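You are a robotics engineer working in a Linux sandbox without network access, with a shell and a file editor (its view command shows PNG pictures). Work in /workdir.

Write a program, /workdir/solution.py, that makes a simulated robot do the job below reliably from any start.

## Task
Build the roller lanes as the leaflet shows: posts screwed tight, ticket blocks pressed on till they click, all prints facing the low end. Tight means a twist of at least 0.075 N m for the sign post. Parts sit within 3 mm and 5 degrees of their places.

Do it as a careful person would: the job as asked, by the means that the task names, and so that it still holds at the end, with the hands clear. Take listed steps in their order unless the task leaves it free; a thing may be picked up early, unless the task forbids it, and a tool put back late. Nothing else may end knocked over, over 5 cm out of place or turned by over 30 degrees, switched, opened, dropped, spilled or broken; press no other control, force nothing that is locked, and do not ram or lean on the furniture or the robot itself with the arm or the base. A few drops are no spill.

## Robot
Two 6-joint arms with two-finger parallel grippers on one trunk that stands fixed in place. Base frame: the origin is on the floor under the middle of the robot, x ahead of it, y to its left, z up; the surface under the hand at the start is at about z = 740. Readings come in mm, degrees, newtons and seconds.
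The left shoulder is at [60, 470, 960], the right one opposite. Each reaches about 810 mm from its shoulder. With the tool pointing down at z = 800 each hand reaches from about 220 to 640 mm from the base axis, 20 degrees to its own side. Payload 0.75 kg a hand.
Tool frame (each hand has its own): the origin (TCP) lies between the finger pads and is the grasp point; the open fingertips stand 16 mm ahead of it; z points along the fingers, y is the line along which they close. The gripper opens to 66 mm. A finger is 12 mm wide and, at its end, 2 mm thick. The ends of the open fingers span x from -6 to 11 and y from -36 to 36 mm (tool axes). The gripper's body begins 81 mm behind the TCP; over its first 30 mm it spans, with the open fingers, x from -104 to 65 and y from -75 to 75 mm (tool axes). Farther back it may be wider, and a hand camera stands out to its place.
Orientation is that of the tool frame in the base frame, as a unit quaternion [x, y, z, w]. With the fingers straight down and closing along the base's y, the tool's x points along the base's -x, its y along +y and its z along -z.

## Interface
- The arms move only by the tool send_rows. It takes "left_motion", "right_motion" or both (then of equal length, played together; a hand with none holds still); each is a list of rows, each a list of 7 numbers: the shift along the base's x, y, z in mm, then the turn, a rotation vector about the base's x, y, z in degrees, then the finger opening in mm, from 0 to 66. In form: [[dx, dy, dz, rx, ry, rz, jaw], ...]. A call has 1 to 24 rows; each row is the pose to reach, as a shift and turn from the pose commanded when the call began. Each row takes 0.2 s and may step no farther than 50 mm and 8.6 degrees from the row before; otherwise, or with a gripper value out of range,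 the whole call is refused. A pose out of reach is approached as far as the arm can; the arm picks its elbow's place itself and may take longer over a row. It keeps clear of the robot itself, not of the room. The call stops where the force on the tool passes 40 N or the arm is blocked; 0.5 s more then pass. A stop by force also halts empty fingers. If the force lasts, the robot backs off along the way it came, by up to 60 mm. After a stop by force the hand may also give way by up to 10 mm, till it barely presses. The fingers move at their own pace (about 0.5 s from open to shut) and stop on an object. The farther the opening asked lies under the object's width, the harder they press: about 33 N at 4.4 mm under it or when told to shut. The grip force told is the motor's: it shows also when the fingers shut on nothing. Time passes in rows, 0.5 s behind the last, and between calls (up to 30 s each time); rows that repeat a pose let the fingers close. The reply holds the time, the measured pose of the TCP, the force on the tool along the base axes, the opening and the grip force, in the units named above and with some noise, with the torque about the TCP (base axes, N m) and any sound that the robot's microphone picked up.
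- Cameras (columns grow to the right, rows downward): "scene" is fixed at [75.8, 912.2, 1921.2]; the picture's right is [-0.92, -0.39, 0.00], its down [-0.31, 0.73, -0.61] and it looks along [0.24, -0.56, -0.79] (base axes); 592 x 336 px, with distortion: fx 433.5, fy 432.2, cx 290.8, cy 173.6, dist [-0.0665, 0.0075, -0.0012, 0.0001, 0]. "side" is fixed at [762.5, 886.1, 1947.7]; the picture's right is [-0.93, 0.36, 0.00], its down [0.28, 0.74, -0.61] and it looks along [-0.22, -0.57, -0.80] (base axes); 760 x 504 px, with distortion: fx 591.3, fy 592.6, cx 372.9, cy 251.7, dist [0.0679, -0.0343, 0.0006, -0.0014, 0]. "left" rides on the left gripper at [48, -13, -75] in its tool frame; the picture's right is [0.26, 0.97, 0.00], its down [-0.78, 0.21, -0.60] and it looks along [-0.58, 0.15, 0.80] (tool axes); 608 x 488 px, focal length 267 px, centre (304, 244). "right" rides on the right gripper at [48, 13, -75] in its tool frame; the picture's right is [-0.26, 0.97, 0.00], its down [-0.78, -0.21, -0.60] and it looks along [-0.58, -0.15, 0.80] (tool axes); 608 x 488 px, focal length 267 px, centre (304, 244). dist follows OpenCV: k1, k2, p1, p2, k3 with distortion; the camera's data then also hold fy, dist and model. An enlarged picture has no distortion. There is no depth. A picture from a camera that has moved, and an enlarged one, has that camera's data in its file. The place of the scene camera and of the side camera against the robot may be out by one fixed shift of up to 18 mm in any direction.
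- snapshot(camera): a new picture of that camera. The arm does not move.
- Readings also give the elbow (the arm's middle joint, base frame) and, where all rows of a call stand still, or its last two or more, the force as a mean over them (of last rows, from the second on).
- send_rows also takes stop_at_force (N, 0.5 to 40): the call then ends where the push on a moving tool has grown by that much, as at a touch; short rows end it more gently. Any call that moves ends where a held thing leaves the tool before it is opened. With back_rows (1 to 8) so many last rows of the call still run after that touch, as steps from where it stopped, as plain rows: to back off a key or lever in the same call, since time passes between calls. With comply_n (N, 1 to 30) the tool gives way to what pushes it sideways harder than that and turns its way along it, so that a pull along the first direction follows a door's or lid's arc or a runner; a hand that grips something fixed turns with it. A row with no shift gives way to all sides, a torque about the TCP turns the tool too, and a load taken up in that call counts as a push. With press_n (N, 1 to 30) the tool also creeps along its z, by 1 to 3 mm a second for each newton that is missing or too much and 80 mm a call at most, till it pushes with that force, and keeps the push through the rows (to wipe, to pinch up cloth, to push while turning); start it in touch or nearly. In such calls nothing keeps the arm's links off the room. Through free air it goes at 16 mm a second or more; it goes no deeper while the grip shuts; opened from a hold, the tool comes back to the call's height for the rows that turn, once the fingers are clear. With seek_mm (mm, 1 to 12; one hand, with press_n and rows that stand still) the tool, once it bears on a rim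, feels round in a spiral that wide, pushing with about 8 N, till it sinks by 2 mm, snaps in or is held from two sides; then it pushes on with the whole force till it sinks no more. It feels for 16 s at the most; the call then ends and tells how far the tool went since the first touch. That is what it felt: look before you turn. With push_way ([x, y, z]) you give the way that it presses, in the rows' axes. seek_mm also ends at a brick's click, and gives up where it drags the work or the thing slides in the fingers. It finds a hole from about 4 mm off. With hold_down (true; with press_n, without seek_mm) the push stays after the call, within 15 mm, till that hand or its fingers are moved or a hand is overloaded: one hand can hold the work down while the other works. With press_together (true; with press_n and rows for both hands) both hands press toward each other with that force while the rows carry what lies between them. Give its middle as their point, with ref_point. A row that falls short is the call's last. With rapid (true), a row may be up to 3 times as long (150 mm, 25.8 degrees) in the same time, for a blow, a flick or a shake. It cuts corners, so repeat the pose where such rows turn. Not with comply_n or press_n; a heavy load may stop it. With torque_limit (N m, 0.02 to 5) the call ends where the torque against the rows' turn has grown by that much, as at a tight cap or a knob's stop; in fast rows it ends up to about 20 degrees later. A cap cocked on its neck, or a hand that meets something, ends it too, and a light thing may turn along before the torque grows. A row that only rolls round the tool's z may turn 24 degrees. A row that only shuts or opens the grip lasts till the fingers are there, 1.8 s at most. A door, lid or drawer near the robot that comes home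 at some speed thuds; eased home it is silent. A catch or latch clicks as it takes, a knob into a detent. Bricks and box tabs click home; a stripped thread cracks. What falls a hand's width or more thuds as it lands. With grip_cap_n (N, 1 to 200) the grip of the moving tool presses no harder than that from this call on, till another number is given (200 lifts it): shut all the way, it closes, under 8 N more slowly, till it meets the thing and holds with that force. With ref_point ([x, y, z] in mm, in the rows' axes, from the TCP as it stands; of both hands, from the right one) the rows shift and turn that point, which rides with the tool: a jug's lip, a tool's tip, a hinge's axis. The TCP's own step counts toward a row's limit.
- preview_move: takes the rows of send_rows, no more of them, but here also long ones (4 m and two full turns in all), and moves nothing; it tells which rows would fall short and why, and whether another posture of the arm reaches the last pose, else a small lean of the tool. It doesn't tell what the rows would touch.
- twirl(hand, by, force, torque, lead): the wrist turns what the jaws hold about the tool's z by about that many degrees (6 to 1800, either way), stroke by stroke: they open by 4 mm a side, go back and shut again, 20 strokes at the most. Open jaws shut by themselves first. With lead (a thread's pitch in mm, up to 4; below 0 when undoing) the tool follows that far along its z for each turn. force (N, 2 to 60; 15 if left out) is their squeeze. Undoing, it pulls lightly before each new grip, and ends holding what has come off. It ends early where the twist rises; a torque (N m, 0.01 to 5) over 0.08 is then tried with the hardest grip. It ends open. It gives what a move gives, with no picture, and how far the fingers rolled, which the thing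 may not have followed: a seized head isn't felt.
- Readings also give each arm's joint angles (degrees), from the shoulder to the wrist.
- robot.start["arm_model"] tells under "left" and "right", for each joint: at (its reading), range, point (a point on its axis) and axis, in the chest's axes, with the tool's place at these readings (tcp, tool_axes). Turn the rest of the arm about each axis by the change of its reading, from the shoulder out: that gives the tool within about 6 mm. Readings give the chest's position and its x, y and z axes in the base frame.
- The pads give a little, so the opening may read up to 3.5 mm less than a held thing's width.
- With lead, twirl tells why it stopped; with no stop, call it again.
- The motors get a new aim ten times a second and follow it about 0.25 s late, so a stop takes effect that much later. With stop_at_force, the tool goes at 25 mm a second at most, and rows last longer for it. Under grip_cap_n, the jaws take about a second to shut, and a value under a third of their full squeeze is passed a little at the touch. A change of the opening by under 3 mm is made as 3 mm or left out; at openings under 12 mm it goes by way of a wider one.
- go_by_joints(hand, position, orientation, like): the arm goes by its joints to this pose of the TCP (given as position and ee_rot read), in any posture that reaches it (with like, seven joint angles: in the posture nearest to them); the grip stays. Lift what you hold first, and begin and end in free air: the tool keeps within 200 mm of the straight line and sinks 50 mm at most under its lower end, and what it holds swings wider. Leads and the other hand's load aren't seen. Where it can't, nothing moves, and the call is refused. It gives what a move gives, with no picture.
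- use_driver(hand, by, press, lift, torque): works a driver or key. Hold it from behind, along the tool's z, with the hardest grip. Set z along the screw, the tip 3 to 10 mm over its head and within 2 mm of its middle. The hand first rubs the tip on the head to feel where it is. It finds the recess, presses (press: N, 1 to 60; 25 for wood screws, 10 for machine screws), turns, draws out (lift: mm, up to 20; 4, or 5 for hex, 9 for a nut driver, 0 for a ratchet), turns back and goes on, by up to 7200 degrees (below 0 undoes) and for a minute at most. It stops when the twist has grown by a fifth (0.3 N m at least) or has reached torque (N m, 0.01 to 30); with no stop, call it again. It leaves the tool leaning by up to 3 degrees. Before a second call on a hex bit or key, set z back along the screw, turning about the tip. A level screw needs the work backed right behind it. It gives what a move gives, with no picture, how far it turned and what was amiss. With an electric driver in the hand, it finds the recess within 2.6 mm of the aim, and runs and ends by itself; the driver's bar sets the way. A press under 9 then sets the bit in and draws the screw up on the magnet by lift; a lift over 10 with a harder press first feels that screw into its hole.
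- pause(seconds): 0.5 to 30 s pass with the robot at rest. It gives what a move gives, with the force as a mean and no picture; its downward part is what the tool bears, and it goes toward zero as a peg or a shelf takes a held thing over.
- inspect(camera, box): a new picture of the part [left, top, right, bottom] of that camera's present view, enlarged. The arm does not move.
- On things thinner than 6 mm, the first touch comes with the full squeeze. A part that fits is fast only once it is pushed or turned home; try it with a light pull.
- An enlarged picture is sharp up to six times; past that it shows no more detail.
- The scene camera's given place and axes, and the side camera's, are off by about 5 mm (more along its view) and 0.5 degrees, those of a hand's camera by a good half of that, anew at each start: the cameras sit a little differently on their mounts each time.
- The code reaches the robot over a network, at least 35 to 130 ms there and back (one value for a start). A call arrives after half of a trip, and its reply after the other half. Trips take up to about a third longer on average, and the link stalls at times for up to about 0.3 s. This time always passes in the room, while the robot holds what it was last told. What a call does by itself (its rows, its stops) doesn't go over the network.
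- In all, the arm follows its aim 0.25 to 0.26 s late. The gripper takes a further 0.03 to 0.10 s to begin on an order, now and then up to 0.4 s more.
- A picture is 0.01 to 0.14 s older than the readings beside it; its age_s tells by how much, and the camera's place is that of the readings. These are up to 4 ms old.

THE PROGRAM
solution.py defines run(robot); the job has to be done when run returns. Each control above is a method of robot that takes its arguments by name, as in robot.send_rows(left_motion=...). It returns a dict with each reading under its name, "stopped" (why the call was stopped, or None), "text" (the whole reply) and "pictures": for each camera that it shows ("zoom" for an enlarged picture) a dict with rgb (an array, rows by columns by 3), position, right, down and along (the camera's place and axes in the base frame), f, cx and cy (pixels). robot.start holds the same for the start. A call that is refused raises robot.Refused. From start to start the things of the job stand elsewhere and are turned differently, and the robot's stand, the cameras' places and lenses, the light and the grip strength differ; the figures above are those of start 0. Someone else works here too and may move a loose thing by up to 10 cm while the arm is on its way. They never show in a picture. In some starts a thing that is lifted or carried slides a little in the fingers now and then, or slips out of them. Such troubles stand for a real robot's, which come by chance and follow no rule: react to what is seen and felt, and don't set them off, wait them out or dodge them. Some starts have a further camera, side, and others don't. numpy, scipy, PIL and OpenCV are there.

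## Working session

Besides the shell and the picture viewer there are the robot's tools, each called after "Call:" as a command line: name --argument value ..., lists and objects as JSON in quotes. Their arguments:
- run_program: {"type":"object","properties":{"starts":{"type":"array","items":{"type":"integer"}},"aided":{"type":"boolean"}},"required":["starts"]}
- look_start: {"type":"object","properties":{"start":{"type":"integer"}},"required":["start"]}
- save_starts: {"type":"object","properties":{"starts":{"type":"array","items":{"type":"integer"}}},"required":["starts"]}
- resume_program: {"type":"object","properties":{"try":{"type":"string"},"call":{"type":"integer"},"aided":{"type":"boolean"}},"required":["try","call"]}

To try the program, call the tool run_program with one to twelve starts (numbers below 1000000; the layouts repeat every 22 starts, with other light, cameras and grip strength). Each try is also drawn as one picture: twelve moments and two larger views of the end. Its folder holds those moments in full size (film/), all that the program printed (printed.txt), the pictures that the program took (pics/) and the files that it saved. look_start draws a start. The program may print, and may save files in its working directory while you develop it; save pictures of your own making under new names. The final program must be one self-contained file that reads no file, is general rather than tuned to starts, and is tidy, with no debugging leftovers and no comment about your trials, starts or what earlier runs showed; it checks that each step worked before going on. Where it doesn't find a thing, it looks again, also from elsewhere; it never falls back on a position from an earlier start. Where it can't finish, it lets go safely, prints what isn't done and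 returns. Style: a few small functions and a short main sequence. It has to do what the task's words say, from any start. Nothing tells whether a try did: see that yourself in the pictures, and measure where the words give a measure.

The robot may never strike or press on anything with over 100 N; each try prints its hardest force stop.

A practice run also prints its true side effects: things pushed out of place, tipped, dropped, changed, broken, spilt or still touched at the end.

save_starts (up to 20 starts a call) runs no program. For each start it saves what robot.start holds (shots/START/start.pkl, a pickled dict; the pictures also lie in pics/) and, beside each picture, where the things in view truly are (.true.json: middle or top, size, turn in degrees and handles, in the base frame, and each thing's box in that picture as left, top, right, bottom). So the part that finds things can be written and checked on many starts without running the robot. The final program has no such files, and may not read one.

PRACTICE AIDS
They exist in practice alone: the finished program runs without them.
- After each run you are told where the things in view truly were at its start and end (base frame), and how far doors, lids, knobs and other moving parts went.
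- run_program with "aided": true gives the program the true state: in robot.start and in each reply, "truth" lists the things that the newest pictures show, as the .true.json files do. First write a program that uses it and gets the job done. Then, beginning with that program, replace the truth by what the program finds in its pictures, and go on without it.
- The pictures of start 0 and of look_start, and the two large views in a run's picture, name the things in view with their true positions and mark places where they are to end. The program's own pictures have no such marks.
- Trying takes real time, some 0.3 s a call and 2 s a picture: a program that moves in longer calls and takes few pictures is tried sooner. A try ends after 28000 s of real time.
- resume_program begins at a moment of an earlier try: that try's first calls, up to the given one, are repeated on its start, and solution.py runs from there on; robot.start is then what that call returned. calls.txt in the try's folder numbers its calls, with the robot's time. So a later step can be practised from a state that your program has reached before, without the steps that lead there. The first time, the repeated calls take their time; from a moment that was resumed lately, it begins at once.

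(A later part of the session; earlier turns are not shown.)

Call:
run_program --starts '[210,211,212,213,214,215,216,217,218,219]'

```text
start 210: the program ran to its end; ended at 2135 s after 1167 calls; force stops 0; side effects: none; picture: runs/060_start210/film.png
truly, at the start (base frame, mm): lane deck middle [579.0, 37.0, 756.0], turned -81.0 degrees; side rail middle [539.0, -160.0, 778.0], turned -93.0 degrees; side rail middle [536.0, -210.0, 778.0], turned -93.0 degrees; side rail middle [534.0, -260.0, 778.0], turned -93.0 degrees; roller middle [519.0, 287.0, 757.0], turned -99.0 degrees; roller middle [501.0, 470.0, 756.0], turned -103.0 degrees; roller middle [546.0, 402.0, 757.0], turned -90.0 degrees; roller middle [648.0, 512.0, 751.0], turned -36.0 degrees; roller middle [372.0, 363.0, 751.0], turned 134.0 degrees; roller middle [445.0, 222.0, 757.0], turned 21.0 degrees; roller middle [733.0, 235.0, 751.0], turned -93.0 degrees; roller middle [598.0, 278.0, 757.0], turned -90.0 degrees; front stop middle [444.0, -341.0, 774.0], turned -93.0 degrees; front stop middle [494.0, -343.0, 774.0], turned -93.0 degrees; header sign middle [759.0, -295.0, 765.0], turned 88.0 degrees; sign post middle [570.0, -322.0, 815.0], turned -93.0 degrees
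truly, at the end (base frame, mm): lane deck middle [475.0, 68.0, 756.0], turned -83.0 degrees; side rail middle [463.0, 163.0, 783.0], turned -83.0 degrees; side rail middle [475.0, 68.0, 783.0], turned -83.0 degrees; side rail middle [487.0, -27.0, 783.0], turned -82.0 degrees; roller middle [469.0, 18.0, 785.0], turned -83.0 degrees; roller middle [410.0, 107.0, 780.0], turned 97.0 degrees; roller middle [553.0, 127.0, 795.0], turned 97.0 degrees; roller middle [565.0, 30.0, 795.0], turned -83.0 degrees; roller middle [517.0, 25.0, 790.0], turned -82.0 degrees; roller middle [457.0, 113.0, 785.0], turned -83.0 degrees; roller middle [422.0, 12.0, 780.0], turned -83.0 degrees; roller middle [505.0, 119.0, 790.0], turned -83.0 degrees; front stop middle [376.0, 104.0, 797.0], turned 97.0 degrees; front stop middle [388.0, 7.0, 797.0], turned -82.0 degrees; header sign middle [598.0, 84.0, 886.0], turned -83.0 degrees; sign post middle [594.0, 132.0, 821.0], turned 6.0 degrees

start 211: the program ran to its end; ended at 1954 s after 1049 calls; force stops 0; side effects: none; picture: runs/060_start211/film.png
truly, at the start (base frame, mm): lane deck middle [423.0, -63.0, 756.0], turned -98.0 degrees; side rail middle [430.0, -260.0, 778.0], turned -94.0 degrees; side rail middle [427.0, -310.0, 778.0], turned -94.0 degrees; side rail middle [424.0, -360.0, 778.0], turned -94.0 degrees; roller middle [331.0, 391.0, 754.0], turned 119.0 degrees; roller middle [421.0, 185.0, 757.0], turned 93.0 degrees; roller middle [539.0, 151.0, 751.0], turned -102.0 degrees; roller middle [498.0, 302.0, 757.0], turned -90.0 degrees; roller middle [364.0, 142.0, 757.0], turned -88.0 degrees; roller middle [477.0, 436.0, 751.0], turned 6.0 degrees; roller middle [616.0,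 132.0, 751.0], turned 54.0 degrees; roller middle [465.0, 134.0, 757.0], turned -92.0 degrees; front stop middle [334.0, -439.0, 774.0], turned -94.0 degrees; front stop middle [384.0, -442.0, 774.0], turned -94.0 degrees; header sign middle [680.0, -157.0, 765.0], turned -121.0 degrees; sign post middle [460.0, -422.0, 815.0], turned -94.0 degrees
truly, at the end (base frame, mm): lane deck middle [422.0, -64.0, 756.0], turned -98.0 degrees; side rail middle [408.0, -160.0, 783.0], turned -98.0 degrees; side rail middle [421.0, -64.0, 783.0], turned -98.0 degrees; side rail middle [435.0, 31.0, 783.0], turned -98.0 degrees; roller middle [450.0, -119.0, 790.0], turned 82.0 degrees; roller middle [464.0, -22.0, 790.0], turned 82.0 degrees; roller middle [368.0, -9.0, 780.0], turned -98.0 degrees; roller middle [403.0, -111.0, 785.0], turned -98.0 degrees; roller middle [498.0, -123.0, 795.0], turned 82.0 degrees; roller middle [416.0, -16.0, 785.0], turned 82.0 degrees; roller middle [355.0, -105.0, 780.0], turned 82.0 degrees; roller middle [511.0, -28.0, 795.0], turned -98.0 degrees; front stop middle [321.0, -99.0, 797.0], turned -98.0 degrees; front stop middle [335.0, -3.0, 797.0], turned -98.0 degrees; header sign middle [544.0, -82.0, 886.0], turned -98.0 degrees; sign post middle [540.0, -130.0, 821.0], turned 143.0 degrees
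Trouble: the left arm was stopped: stopped in row 4 (left hand): the held thing left the tool; the commanded pose is now the measured one
Trouble: something is in the way to the roller

start 212: the program ran to its end; ended at 1961 s after 1043 calls; force stops 0; side effects: none; picture: runs/060_start212/film.png
truly, at the start (base frame, mm): lane deck middle [466.0, 0.0, 756.0], turned -96.0 degrees; side rail middle [392.0, -221.0, 778.0], turned -63.0 degrees; side rail middle [415.0, -266.0, 778.0], turned -63.0 degrees; side rail middle [438.0, -310.0, 778.0], turned -63.0 degrees; roller middle [328.0, 395.0, 757.0], turned -94.0 degrees; roller middle [399.0, 336.0, 757.0], turned -89.0 degrees; roller middle [277.0, 187.0, 751.0], turned -120.0 degrees; roller middle [536.0, 284.0, 756.0], turned 22.0 degrees; roller middle [642.0, 371.0, 751.0], turned 9.0 degrees; roller middle [401.0, 212.0, 757.0], turned -89.0 degrees; roller middle [453.0, 213.0, 757.0], turned -89.0 degrees; roller middle [505.0, 214.0, 757.0], turned -89.0 degrees; front stop middle [401.0, -425.0, 774.0], turned -63.0 degrees; front stop middle [445.0, -402.0, 774.0], turned -63.0 degrees; header sign middle [685.0, -115.0, 765.0], turned -110.0 degrees; sign post middle [501.0, -346.0, 815.0], turned -63.0 degrees
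truly, at the end (base frame, mm): lane deck middle [466.0, -1.0, 756.0], turned -96.0 degrees; side rail middle [455.0, -96.0, 783.0], turned -96.0 degrees; side rail middle [476.0, 95.0, 783.0], turned -96.0 degrees; side rail middle [466.0, -1.0, 783.0], turned -96.0 degrees; roller middle [401.0, -44.0, 780.0], turned 84.0 degrees; roller middle [412.0, 53.0, 780.0], turned 84.0 degrees; roller middle [544.0, -56.0, 795.0], turned -96.0 degrees; roller middle [448.0, -47.0, 785.0], turned -96.0 degrees; roller middle [497.0, -54.0, 790.0], turned -96.0 degrees; roller middle [459.0, 47.0, 785.0], turned 84.0 degrees; roller middle [507.0, 42.0, 790.0], turned -96.0 degrees; roller middle [554.0, 37.0, 795.0], turned -96.0 degrees; front stop middle [368.0, -38.0, 797.0], turned 84.0 degrees; front stop middle [378.0, 57.0, 797.0], turned -96.0 degrees; header sign middle [589.0, -14.0, 886.0], turned -96.0 degrees; sign post middle [586.0, -62.0, 821.0], turned 38.0 degrees

start 213: the program ran to its end; ended at 1815 s after 968 calls; force stops 0; side effects: none; picture: runs/060_start213/film.png
truly, at the start (base frame, mm): lane deck middle [512.0, -65.0, 756.0], turned -91.0 degrees; side rail middle [412.0, -251.0, 778.0], turned -93.0 degrees; side rail middle [409.0, -301.0, 778.0], turned -93.0 degrees; side rail middle [407.0, -351.0, 778.0], turned -93.0 degrees; roller middle [661.0, 333.0, 751.0], turned -179.0 degrees; roller middle [324.0, 254.0, 751.0], turned -173.0 degrees; roller middle [335.0, 341.0, 751.0], turned 111.0 degrees; roller middle [548.0, 302.0, 757.0], turned -90.0 degrees; roller middle [432.0, 132.0, 757.0], turned -171.0 degrees; roller middle [320.0, 95.0, 751.0], turned -103.0 degrees; roller middle [417.0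, 377.0, 755.0], turned -87.0 degrees; roller middle [651.0, 166.0, 751.0], turned -117.0 degrees; front stop middle [318.0, -432.0, 774.0], turned -93.0 degrees; front stop middle [368.0, -435.0, 774.0], turned -93.0 degrees; header sign middle [606.0, -402.0, 765.0], turned 115.0 degrees; sign post middle [444.0, -413.0, 815.0], turned -93.0 degrees
truly, at the end (base frame, mm): lane deck middle [441.0, -95.0, 756.0], turned -91.0 degrees; side rail middle [440.0, -190.0, 783.0], turned -91.0 degrees; side rail middle [441.0, -94.0, 783.0], turned -91.0 degrees; side rail middle [442.0, 2.0, 783.0], turned -91.0 degrees; roller middle [525.0, -47.0, 795.0], turned 89.0 degrees; roller middle [430.0, -48.0, 785.0], turned -91.0 degrees; roller middle [381.0, -47.0, 780.0], turned -91.0 degrees; roller middle [477.0, -46.0, 790.0], turned -91.0 degrees; roller middle [429.0, -141.0, 785.0], turned 90.0 degrees; roller middle [525.0, -142.0, 795.0], turned 90.0 degrees; roller middle [477.0, -141.0, 790.0], turned 90.0 degrees; roller middle [381.0, -141.0, 780.0], turned -90.0 degrees; front stop middle [346.0, -140.0, 797.0], turned -90.0 degrees; front stop middle [347.0, -45.0, 797.0], turned -90.0 degrees; header sign middle [565.0, -96.0, 886.0], turned -91.0 degrees; sign post middle [566.0, -144.0, 821.0], turned 164.0 degrees

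start 214: the program ran to its end; ended at 2351 s after 1330 calls; force stops 0; side effects: none; picture: runs/060_start214/film.png
truly, at the start (base frame, mm): lane deck middle [530.0, -18.0, 756.0], turned -83.0 degrees; side rail middle [437.0, -191.0, 778.0], turned -92.0 degrees; side rail middle [435.0, -241.0, 778.0], turned -92.0 degrees; side rail middle [434.0, -291.0, 778.0], turned -92.0 degrees; roller middle [322.0, 393.0, 751.0], turned 89.0 degrees; roller middle [324.0, 204.0, 751.0], turned 175.0 degrees; roller middle [711.0, 307.0, 751.0], turned 150.0 degrees; roller middle [548.0, 352.0, 757.0], turned -90.0 degrees; roller middle [319.0, 59.0, 751.0], turned 99.0 degrees; roller middle [342.0, 266.0, 754.0], turned 25.0 degrees; roller middle [496.0, 228.0, 757.0], turned -90.0 degrees; roller middle [681.0, 163.0, 751.0], turned -166.0 degrees; front stop middle [346.0, -373.0, 774.0], turned -92.0 degrees; front stop middle [396.0, -374.0, 774.0], turned -92.0 degrees; header sign middle [717.0, -335.0, 765.0], turned 145.0 degrees; sign post middle [472.0, -352.0, 815.0], turned -92.0 degrees
truly, at the end (base frame, mm): lane deck middle [442.0, 20.0, 756.0], turned -86.0 degrees; side rail middle [434.0, 116.0, 783.0], turned -86.0 degrees; side rail middle [441.0, 20.0, 783.0], turned -85.0 degrees; side rail middle [449.0, -76.0, 783.0], turned -86.0 degrees; roller middle [482.0, -27.0, 790.0], turned -85.0 degrees; roller middle [522.0, 73.0, 795.0], turned 94.0 degrees; roller middle [378.0, 62.0, 780.0], turned 94.0 degrees; roller middle [425.0, 67.0, 785.0], turned -86.0 degrees; roller middle [434.0, -31.0, 785.0], turned 95.0 degrees; roller middle [473.0, 69.0, 790.0], turned 94.0 degrees; roller middle [386.0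, -34.0, 780.0], turned -86.0 degrees; roller middle [528.0, -22.0, 795.0], turned 95.0 degrees; front stop middle [344.0, 60.0, 797.0], turned 94.0 degrees; front stop middle [352.0, -37.0, 797.0], turned 95.0 degrees; header sign middle [565.0, 30.0, 886.0], turned -86.0 degrees; sign post middle [564.0, 78.0, 821.0], turned -10.0 degrees
Trouble: the roller is not where it was

start 215: the program ran to its end; ended at 2031 s after 1079 calls; force stops 0; side effects: none; picture: runs/060_start215/film.png
truly, at the start (base frame, mm): lane deck middle [448.0, 117.0, 756.0], turned -93.0 degrees; side rail middle [473.0, -128.0, 778.0], turned -101.0 degrees; side rail middle [464.0, -177.0, 778.0], turned -101.0 degrees; side rail middle [454.0, -226.0, 778.0], turned -101.0 degrees; roller middle [322.0, 405.0, 751.0], turned -58.0 degrees; roller middle [351.0, 511.0, 755.0], turned -10.0 degrees; roller middle [522.0, 566.0, 751.0], turned -10.0 degrees; roller middle [677.0, 252.0, 751.0], turned 92.0 degrees; roller middle [652.0, 474.0, 751.0], turned 70.0 degrees; roller middle [444.0, 328.0, 757.0], turned -90.0 degrees; roller middle [496.0, 328.0, 757.0], turned -90.0 degrees; roller middle [548.0, 328.0, 757.0], turned -90.0 degrees; front stop middle [355.0, -293.0, 774.0], turned -101.0 degrees; front stop middle [404.0, -303.0, 774.0], turned -101.0 degrees; header sign middle [757.0, -298.0, 765.0], turned -71.0 degrees; sign post middle [482.0, -292.0, 815.0], turned -101.0 degrees
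truly, at the end (base frame, mm): lane deck middle [449.0, 118.0, 756.0], turned -93.0 degrees; side rail middle [443.0, 22.0, 783.0], turned -93.0 degrees; side rail middle [448.0, 118.0, 783.0], turned -93.0 degrees; side rail middle [453.0, 213.0, 783.0], turned -93.0 degrees; roller middle [535.0, 160.0, 795.0], turned -93.0 degrees; roller middle [482.0, 68.0, 790.0], turned 87.0 degrees; roller middle [438.0, 165.0, 785.0], turned 87.0 degrees; roller middle [385.0, 73.0, 780.0], turned 87.0 degrees; roller middle [391.0, 169.0, 780.0], turned 87.0 degrees; roller middle [487.0, 163.0, 790.0], turned 87.0 degrees; roller middle [530.0, 66.0, 795.0], turned 87.0 degrees; roller middle [433.0, 70.0, 785.0], turned -93.0 degrees; front stop middle [352.0, 76.0, 797.0], turned 87.0 degrees; front stop middle [356.0, 172.0, 797.0], turned -93.0 degrees; header sign middle [572.0, 111.0, 886.0], turned -93.0 degrees; sign post middle [572.0, 63.0, 821.0], turned -18.0 degrees

start 216: the program ran to its end; ended at 2168 s after 1204 calls; force stops 0; side effects: none; picture: runs/060_start216/film.png
truly, at the start (base frame, mm): lane deck middle [515.0, 10.0, 756.0], turned 102.0 degrees; side rail middle [474.0, -183.0, 778.0], turned -89.0 degrees; side rail middle [475.0, -233.0, 778.0], turned -89.0 degrees; side rail middle [477.0, -283.0, 778.0], turned -89.0 degrees; roller middle [392.0, 352.0, 757.0], turned -90.0 degrees; roller middle [387.0, 462.0, 751.0], turned 165.0 degrees; roller middle [526.0, 353.0, 757.0], turned 91.0 degrees; roller middle [469.0, 210.0, 757.0], turned 99.0 degrees; roller middle [318.0, 35.0, 751.0], turned -87.0 degrees; roller middle [317.0, 207.0, 751.0], turned -48.0 degrees; roller middle [311.0, 330.0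, 751.0], turned -112.0 degrees; roller middle [619.0, 226.0, 751.0], turned 63.0 degrees; front stop middle [394.0, -370.0, 774.0], turned -89.0 degrees; front stop middle [444.0, -369.0, 774.0], turned -89.0 degrees; header sign middle [723.0, -318.0, 765.0], turned 33.0 degrees; sign post middle [518.0, -342.0, 815.0], turned -89.0 degrees
truly, at the end (base frame, mm): lane deck middle [411.0, -4.0, 756.0], turned 89.0 degrees; side rail middle [412.0, 92.0, 783.0], turned 89.0 degrees; side rail middle [410.0, -101.0, 783.0], turned 89.0 degrees; side rail middle [411.0, -4.0, 783.0], turned 89.0 degrees; roller middle [327.0, 45.0, 795.0], turned -90.0 degrees; roller middle [471.0, -55.0, 780.0], turned -91.0 degrees; roller middle [424.0, 43.0, 785.0], turned 89.0 degrees; roller middle [376.0, 45.0, 790.0], turned -91.0 degrees; roller middle [472.0, 42.0, 780.0], turned -91.0 degrees; roller middle [422.0, -53.0, 785.0], turned 89.0 degrees; roller middle [375.0, -54.0, 790.0], turned 89.0 degrees; roller middle [327.0, -53.0, 795.0], turned -91.0 degrees; front stop middle [505.0, -52.0, 797.0], turned 89.0 degrees; front stop middle [505.0, 44.0, 797.0], turned -91.0 degrees; header sign middle [287.0, -2.0, 886.0], turned 89.0 degrees; sign post middle [285.0, -51.0, 821.0], turned 74.0 degrees
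Trouble: the roller is not where it was

start 217: the program ran to its end; ended at 2360 s after 1258 calls; force stops 0; side effects: none; picture: runs/060_start217/film.png
truly, at the start (base frame, mm): lane deck middle [489.0, -122.0, 756.0], turned -86.0 degrees; side rail middle [484.0, -292.0, 778.0], turned -88.0 degrees; side rail middle [486.0, -342.0, 778.0], turned -88.0 degrees; side rail middle [488.0, -392.0, 778.0], turned -88.0 degrees; roller middle [338.0, 300.0, 751.0], turned 92.0 degrees; roller middle [667.0, 213.0, 751.0], turned 176.0 degrees; roller middle [484.0, 319.0, 756.0], turned -116.0 degrees; roller middle [311.0, 269.0, 751.0], turned -98.0 degrees; roller middle [452.0, 13.0, 751.0], turned -155.0 degrees; roller middle [305.0, 114.0, 751.0], turned -57.0 degrees; roller middle [678.0, 141.0, 751.0], turned 153.0 degrees; roller middle [575.0, 314.0, 756.0], turned 36.0 degrees; front stop middle [406.0, -480.0, 774.0], turned -88.0 degrees; front stop middle [456.0, -478.0, 774.0], turned -88.0 degrees; header sign middle [569.0, -617.0, 765.0], turned 157.0 degrees; sign post middle [530.0, -450.0, 815.0], turned -88.0 degrees
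truly, at the end (base frame, mm): lane deck middle [456.0, -130.0, 756.0], turned -88.0 degrees; side rail middle [453.0, -34.0, 783.0], turned -88.0 degrees; side rail middle [456.0, -129.0, 783.0], turned -88.0 degrees; side rail middle [460.0, -226.0, 783.0], turned -88.0 degrees; roller middle [538.0, -78.0, 795.0], turned -88.0 degrees; roller middle [442.0, -83.0, 785.0], turned 92.0 degrees; roller middle [491.0, -79.0, 790.0], turned 92.0 degrees; roller middle [543.0, -173.0, 795.0], turned -88.0 degrees; roller middle [399.0, -178.0, 780.0], turned -88.0 degrees; roller middle [495.0, -174.0, 790.0], turned -88.0 degrees; roller middle [394.0, -82.0, 780.0], turned 92.0 degrees; roller middle [447.0, -177.0, 785.0], turned -87.0 degrees; front stop middle [361.0, -83.0, 797.0], turned 92.0 degrees; front stop middle [365.0, -180.0, 797.0], turned 92.0 degrees; header sign middle [580.0, -124.0, 886.0], turned -88.0 degrees; sign post middle [580.0, -77.0, 821.0], turned 3.0 degrees

start 218: the program ran to its end; ended at 2598 s after 1307 calls; force stops 0; side effects: none; picture: runs/060_start218/film.png
truly, at the start (base frame, mm): lane deck middle [409.0, 143.0, 756.0], turned -78.0 degrees; side rail middle [397.0, -55.0, 778.0], turned -90.0 degrees; side rail middle [398.0, -105.0, 778.0], turned -90.0 degrees; side rail middle [398.0, -155.0, 778.0], turned -90.0 degrees; roller middle [342.0, 502.0, 757.0], turned -90.0 degrees; roller middle [296.0, 613.0, 751.0], turned 43.0 degrees; roller middle [590.0, 573.0, 751.0], turned -148.0 degrees; roller middle [498.0, 502.0, 757.0], turned -90.0 degrees; roller middle [288.0, 269.0, 751.0], turned -15.0 degrees; roller middle [406.0, 636.0, 751.0], turned -41.0 degrees; roller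 middle [446.0, 378.0, 757.0], turned -90.0 degrees; roller middle [675.0, 97.0, 751.0], turned 173.0 degrees; front stop middle [313.0, -240.0, 774.0], turned -90.0 degrees; front stop middle [363.0, -240.0, 774.0], turned -90.0 degrees; header sign middle [701.0, -235.0, 765.0], turned 59.0 degrees; sign post middle [438.0, -215.0, 815.0], turned -90.0 degrees
truly, at the end (base frame, mm): lane deck middle [408.0, 144.0, 756.0], turned -78.0 degrees; side rail middle [408.0, 144.0, 783.0], turned -78.0 degrees; side rail middle [387.0, 238.0, 783.0], turned -78.0 degrees; side rail middle [428.0, 50.0, 783.0], turned -78.0 degrees; roller middle [433.0, 199.0, 790.0], turned -78.0 degrees; roller middle [454.0, 104.0, 790.0], turned -78.0 degrees; roller middle [406.0, 96.0, 785.0], turned 102.0 degrees; roller middle [501.0, 114.0, 795.0], turned 102.0 degrees; roller middle [339.0, 177.0, 780.0], turned -77.0 degrees; roller middle [386.0, 188.0, 785.0], turned -78.0 degrees; roller middle [480.0, 208.0, 795.0], turned -77.0 degrees; roller middle [359.0, 84.0, 780.0], turned -78.0 degrees; front stop middle [306.0, 171.0, 797.0], turned 102.0 degrees; front stop middle [326.0, 76.0, 797.0], turned 102.0 degrees; header sign middle [529.0, 170.0, 886.0], turned -78.0 degrees; sign post middle [521.0, 218.0, 821.0], turned -138.0 degrees
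Trouble: the stop doesn't sit well

start 219: the program ran to its end; ended at 2812 s after 1564 calls; force stops 0; side effects: none; picture: runs/060_start219/film.png
truly, at the start (base frame, mm): lane deck middle [526.0, 44.0, 756.0], turned -92.0 degrees; side rail middle [496.0, -126.0, 778.0], turned -85.0 degrees; side rail middle [500.0, -175.0, 778.0], turned -85.0 degrees; side rail middle [504.0, -225.0, 778.0], turned -85.0 degrees; roller middle [380.0, 345.0, 751.0], turned -73.0 degrees; roller middle [650.0, 505.0, 751.0], turned -176.0 degrees; roller middle [726.0, 382.0, 751.0], turned -135.0 degrees; roller middle [515.0, 534.0, 751.0], turned -170.0 degrees; roller middle [444.0, 271.0, 757.0], turned -92.0 degrees; roller middle [496.0, 270.0, 757.0], turned -92.0 degrees; roller middle [623.0, 310.0, 757.0], turned 94.0 degrees; roller middle [443.0, 443.0, 757.0], turned 0.0 degrees; front stop middle [427.0, -317.0, 774.0], turned -85.0 degrees; front stop middle [476.0, -313.0, 774.0], turned -85.0 degrees; header sign middle [788.0, -303.0, 765.0], turned 176.0 degrees; sign post middle [549.0, -282.0, 815.0], turned -85.0 degrees
truly, at the end (base frame, mm): lane deck middle [462.0, 69.0, 756.0], turned -94.0 degrees; side rail middle [456.0, -27.0, 783.0], turned -94.0 degrees; side rail middle [462.0, 69.0, 783.0], turned -94.0 degrees; side rail middle [468.0, 165.0, 783.0], turned -94.0 degrees; roller middle [494.0, 18.0, 790.0], turned 86.0 degrees; roller middle [543.0, 14.0, 795.0], turned 86.0 degrees; roller middle [400.0, 24.0, 780.0], turned 86.0 degrees; roller middle [501.0, 114.0, 790.0], turned 87.0 degrees; roller middle [447.0, 21.0, 785.0], turned 86.0 degrees; roller middle [549.0, 111.0, 795.0], turned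 87.0 degrees; roller middle [406.0, 120.0, 780.0], turned 87.0 degrees; roller middle [454.0, 117.0, 785.0], turned 87.0 degrees; front stop middle [365.0, 28.0, 797.0], turned 86.0 degrees; front stop middle [371.0, 125.0, 797.0], turned -94.0 degrees; header sign middle [585.0, 61.0, 886.0], turned -94.0 degrees; sign post middle [585.0, 13.0, 821.0], turned -125.0 degrees
Trouble: the fingers are not true on the post
Trouble: the roller is not where it was
```

```bash
cd /workdir/tools; A="210:475:68:-83 211:422:-64:-98 212:466:-1:-96 213:441:-95:-91 214:442:20:-86"; B="215:449:118:-93 216:411:-4:89 217:456:-130:-88 218:408:144:-78 219:462:69:-94"
(python3 fin3.py 60 $A > ../tmp/a.txt 2>&1 & python3 fin3.py 60 $B > ../tmp/b.txt 2>&1; wait); cat ../tmp/a.txt ../tmp/b.txt; python3 fin2.py 60 $A $B
python3 - <<'E'
import numpy as np
T={210:((475,68,-83),[(463,163),(475,68),(487,-27)],[(469,18),(410,107),(553,127),(565,30),(517,25),(457,113),(422,12),(505,119)],[(376,104),(388,7)]),
211:((422,-64,-98),[(408,-160),(421,-64),(435,31)],[(450,-119),(464,-22),(368,-9),(403,-111),(498,-123),(416,-16),(355,-105),(511,-28)],[(321,-99),(335,-3)]),
212:((466,-1,-96),[(455,-96),(476,95),(466,-1)],[(401,-44),(412,53),(544,-56),(448,-47),(497,-54),(459,47),(507,42),(554,37)],[(368,-38),(378,57)]),
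213:((441,-95,-91),[(440,-190),(441,-94),(442,2)],[(525,-47),(430,-48),(381,-47),(477,-46),(429,-141),(525,-142),(477,-141),(381,-141)],[(346,-140),(347,-45)]),
214:((442,20,-86),[(434,116),(441,20),(449,-76)],[(482,-27),(522,73),(378,62),(425,67),(434,-31),(473,69),(386,-34),(528,-22)],[(344,60),(352,-37)]),
215:((449,118,-93),[(443,22),(448,118),(453,213)],[(535,160),(482,68),(438,165),(385,73),(391,169),(487,163),(530,66),(433,70)],[(352,76),(356,172)]),
216:((411,-4,89),[(412,92),(410,-101),(411,-4)],[(327,45),(471,-55),(424,43),(376,45),(472,42),(422,-53),(375,-54),(327,-53)],[(505,-52),(505,44)]),
217:((456,-130,-88),[(453,-34),(456,-129),(460,-226)],[(538,-78),(442,-83),(491,-79),(543,-173),(399,-178),(495,-174),(394,-82),(447,-177)],[(361,-83),(365,-180)]),
218:((408,144,-78),[(408,144),(387,238),(428,50)],[(433,199),(454,104),(406,96),(501,114),(339,177),(386,188),(480,208),(359,84)],[(306,171),(326,76)]),
219:((462,69,-94),[(456,-27),(462,69),(468,165)],[(494,18),(543,14),(400,24),(501,114),(447,21),(549,111),(406,120),(454,117)],[(365,28),(371,125)])}
S=[[(x,0) for x in(-96,0,96)],[(x,-60+48*k) for x in(-48,48) for k in range(4)],[(x,-94) for x in(-48,48)]]
for s,(d,*P) in T.items():
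    a=np.radians(d[2]); R=np.array([[np.cos(a),-np.sin(a)],[np.sin(a),np.cos(a)]])
    print(s,[round(float(np.linalg.norm(((np.array(p)-d[:2])@R)[:,None]-np.array(q),axis=2).min(1).max()),1) for p,q in zip(P,S)])
E
```

```text
210 yellow 7 [ 0.   0.9  0.  -0.5] orange 8 [-0.1  1.  -0.   0.1]
211 yellow 6 [ 0.1  1.4 -0.   0.3] orange 6 [-0.   1.  -0.   0.4]
212 yellow 8 [-0.4  0.8 -0.  -1. ] orange 8 [-0.3  0.5 -0.  -0.2]
213 yellow 6 [-0.   0.9  0.1 -0.9] orange 8 [0.2 0.7 0.1 0.3]
214 yellow 8 [-0.1  0.8  0.   0.1] orange 7 [-0.3  0.8 -0.  -0.3]
215 yellow 9 [ 0.2  1.   0.1 -0.8] orange 7 [ 0.4  1.1  0.1 -0.1]
216 yellow 4 [-0.3  1.3 -0.1 -0.7] orange 4 [-0.4  1.  -0.2 -0.4]
217 yellow 7 [0.3 0.2 0.  0.1] orange 7 [0.2 0.1 0.  1. ]
218 yellow 7 [-0.1  1.   0.1  0.3] orange 6 [-0.4  0.9  0.1  0.1]
219 yellow 9 [ 0.2  0.8 -0.  -0.1] orange 8 [-0.1  0.8 -0.1 -0.1]
210 [0.4, 1.4, 2.0]
211 [1.1, 2.6, 1.4]
212 [1.1, 1.6, 1.0]
213 [1.2, 2.8, 1.4]
214 [1.3, 2.4, 2.6]
215 [1.3, 2.2, 2.0]
216 [1.2, 2.8, 1.8]
217 [1.0, 3.0, 2.4]
218 [1.0, 1.5, 1.5]
219 [0.7, 1.8, 1.7]
```

View /workdir/tmp/m.jpg

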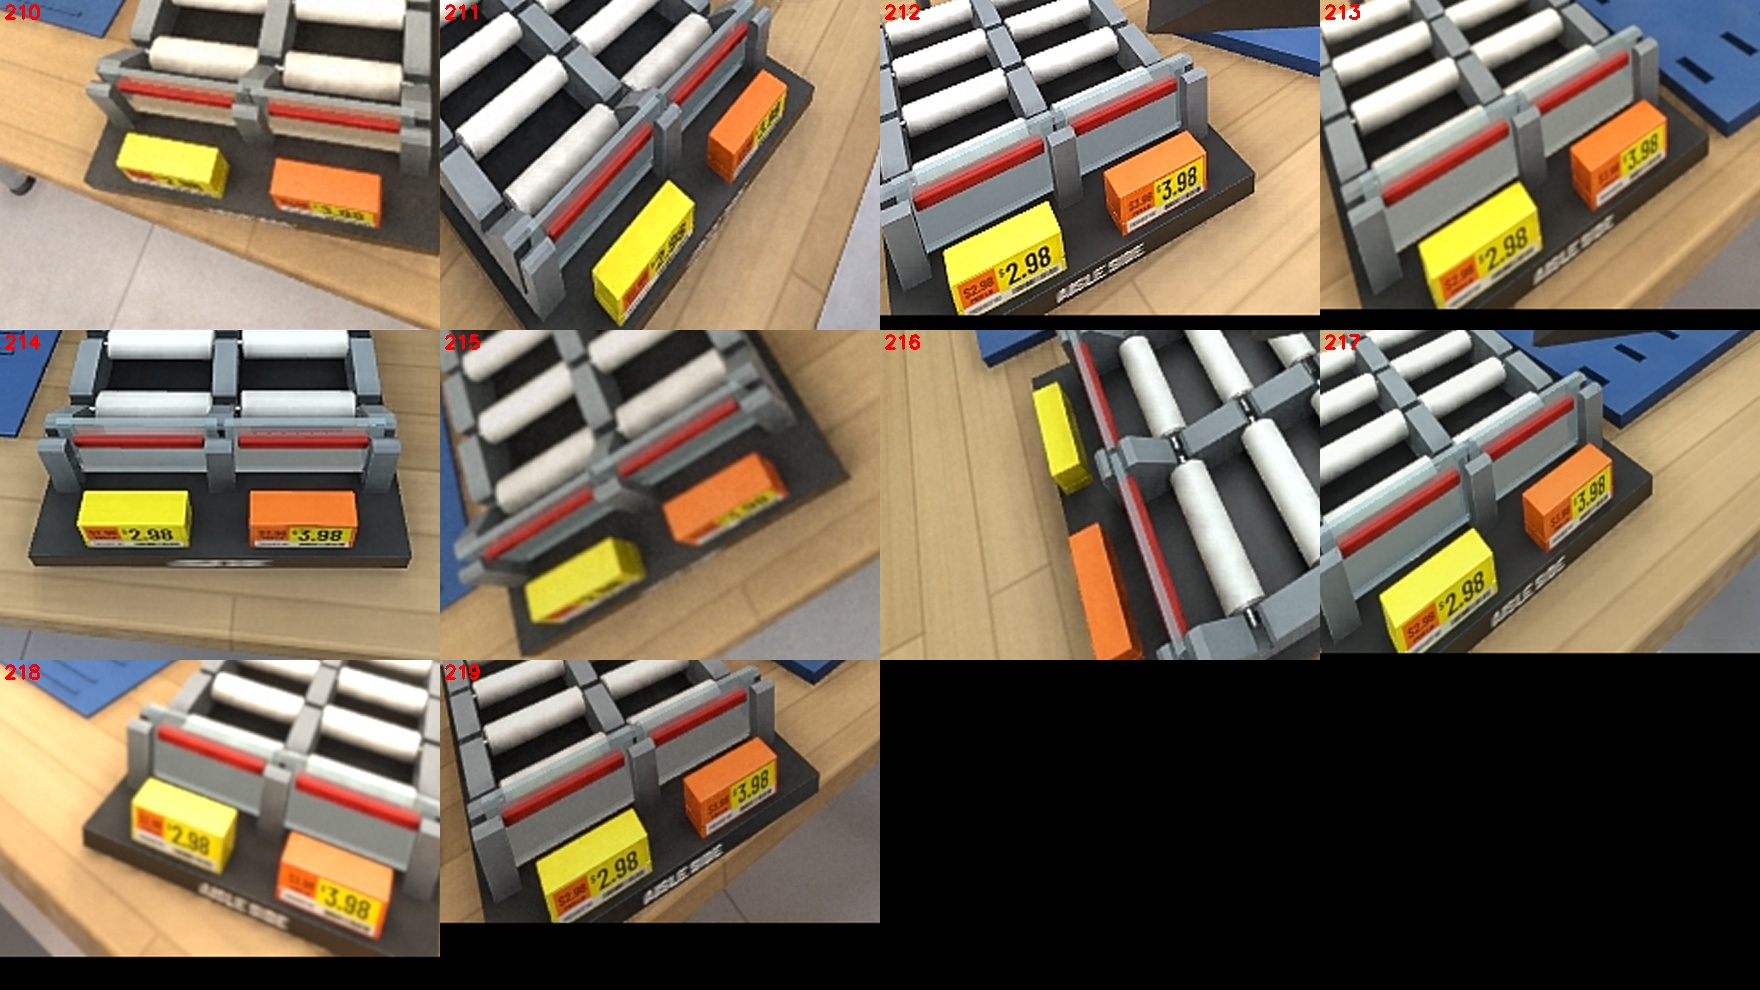

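```bash
cd /workdir; cmp solution.py runs/060_start219/solution.py && echo same; grep -nE "^(import|from) " solution.py; grep -nE "open\(|pickle|imread|imwrite|truth|print\(|sleep" solution.py; grep -n "#" solution.py | grep -v -- "-----"
```

```text
same
5:import itertools
6:from collections import namedtuple
7:from contextlib import suppress
8:from copy import copy
9:from functools import cached_property, lru_cache
11:import cv2
12:import numpy as np
13:from scipy.optimize import least_squares
14:from scipy.spatial import ConvexHull
15:from scipy.spatial.transform import Rotation
2302:    print("Not done:", ", ".join(words) or ("taking the hands away" if bench.all("deck") else "the whole job"))
2312:            print("Trouble:", trouble)
1085:        return share + 0.1, place  # upright, a post mirrors the table and has no colour of its own
```

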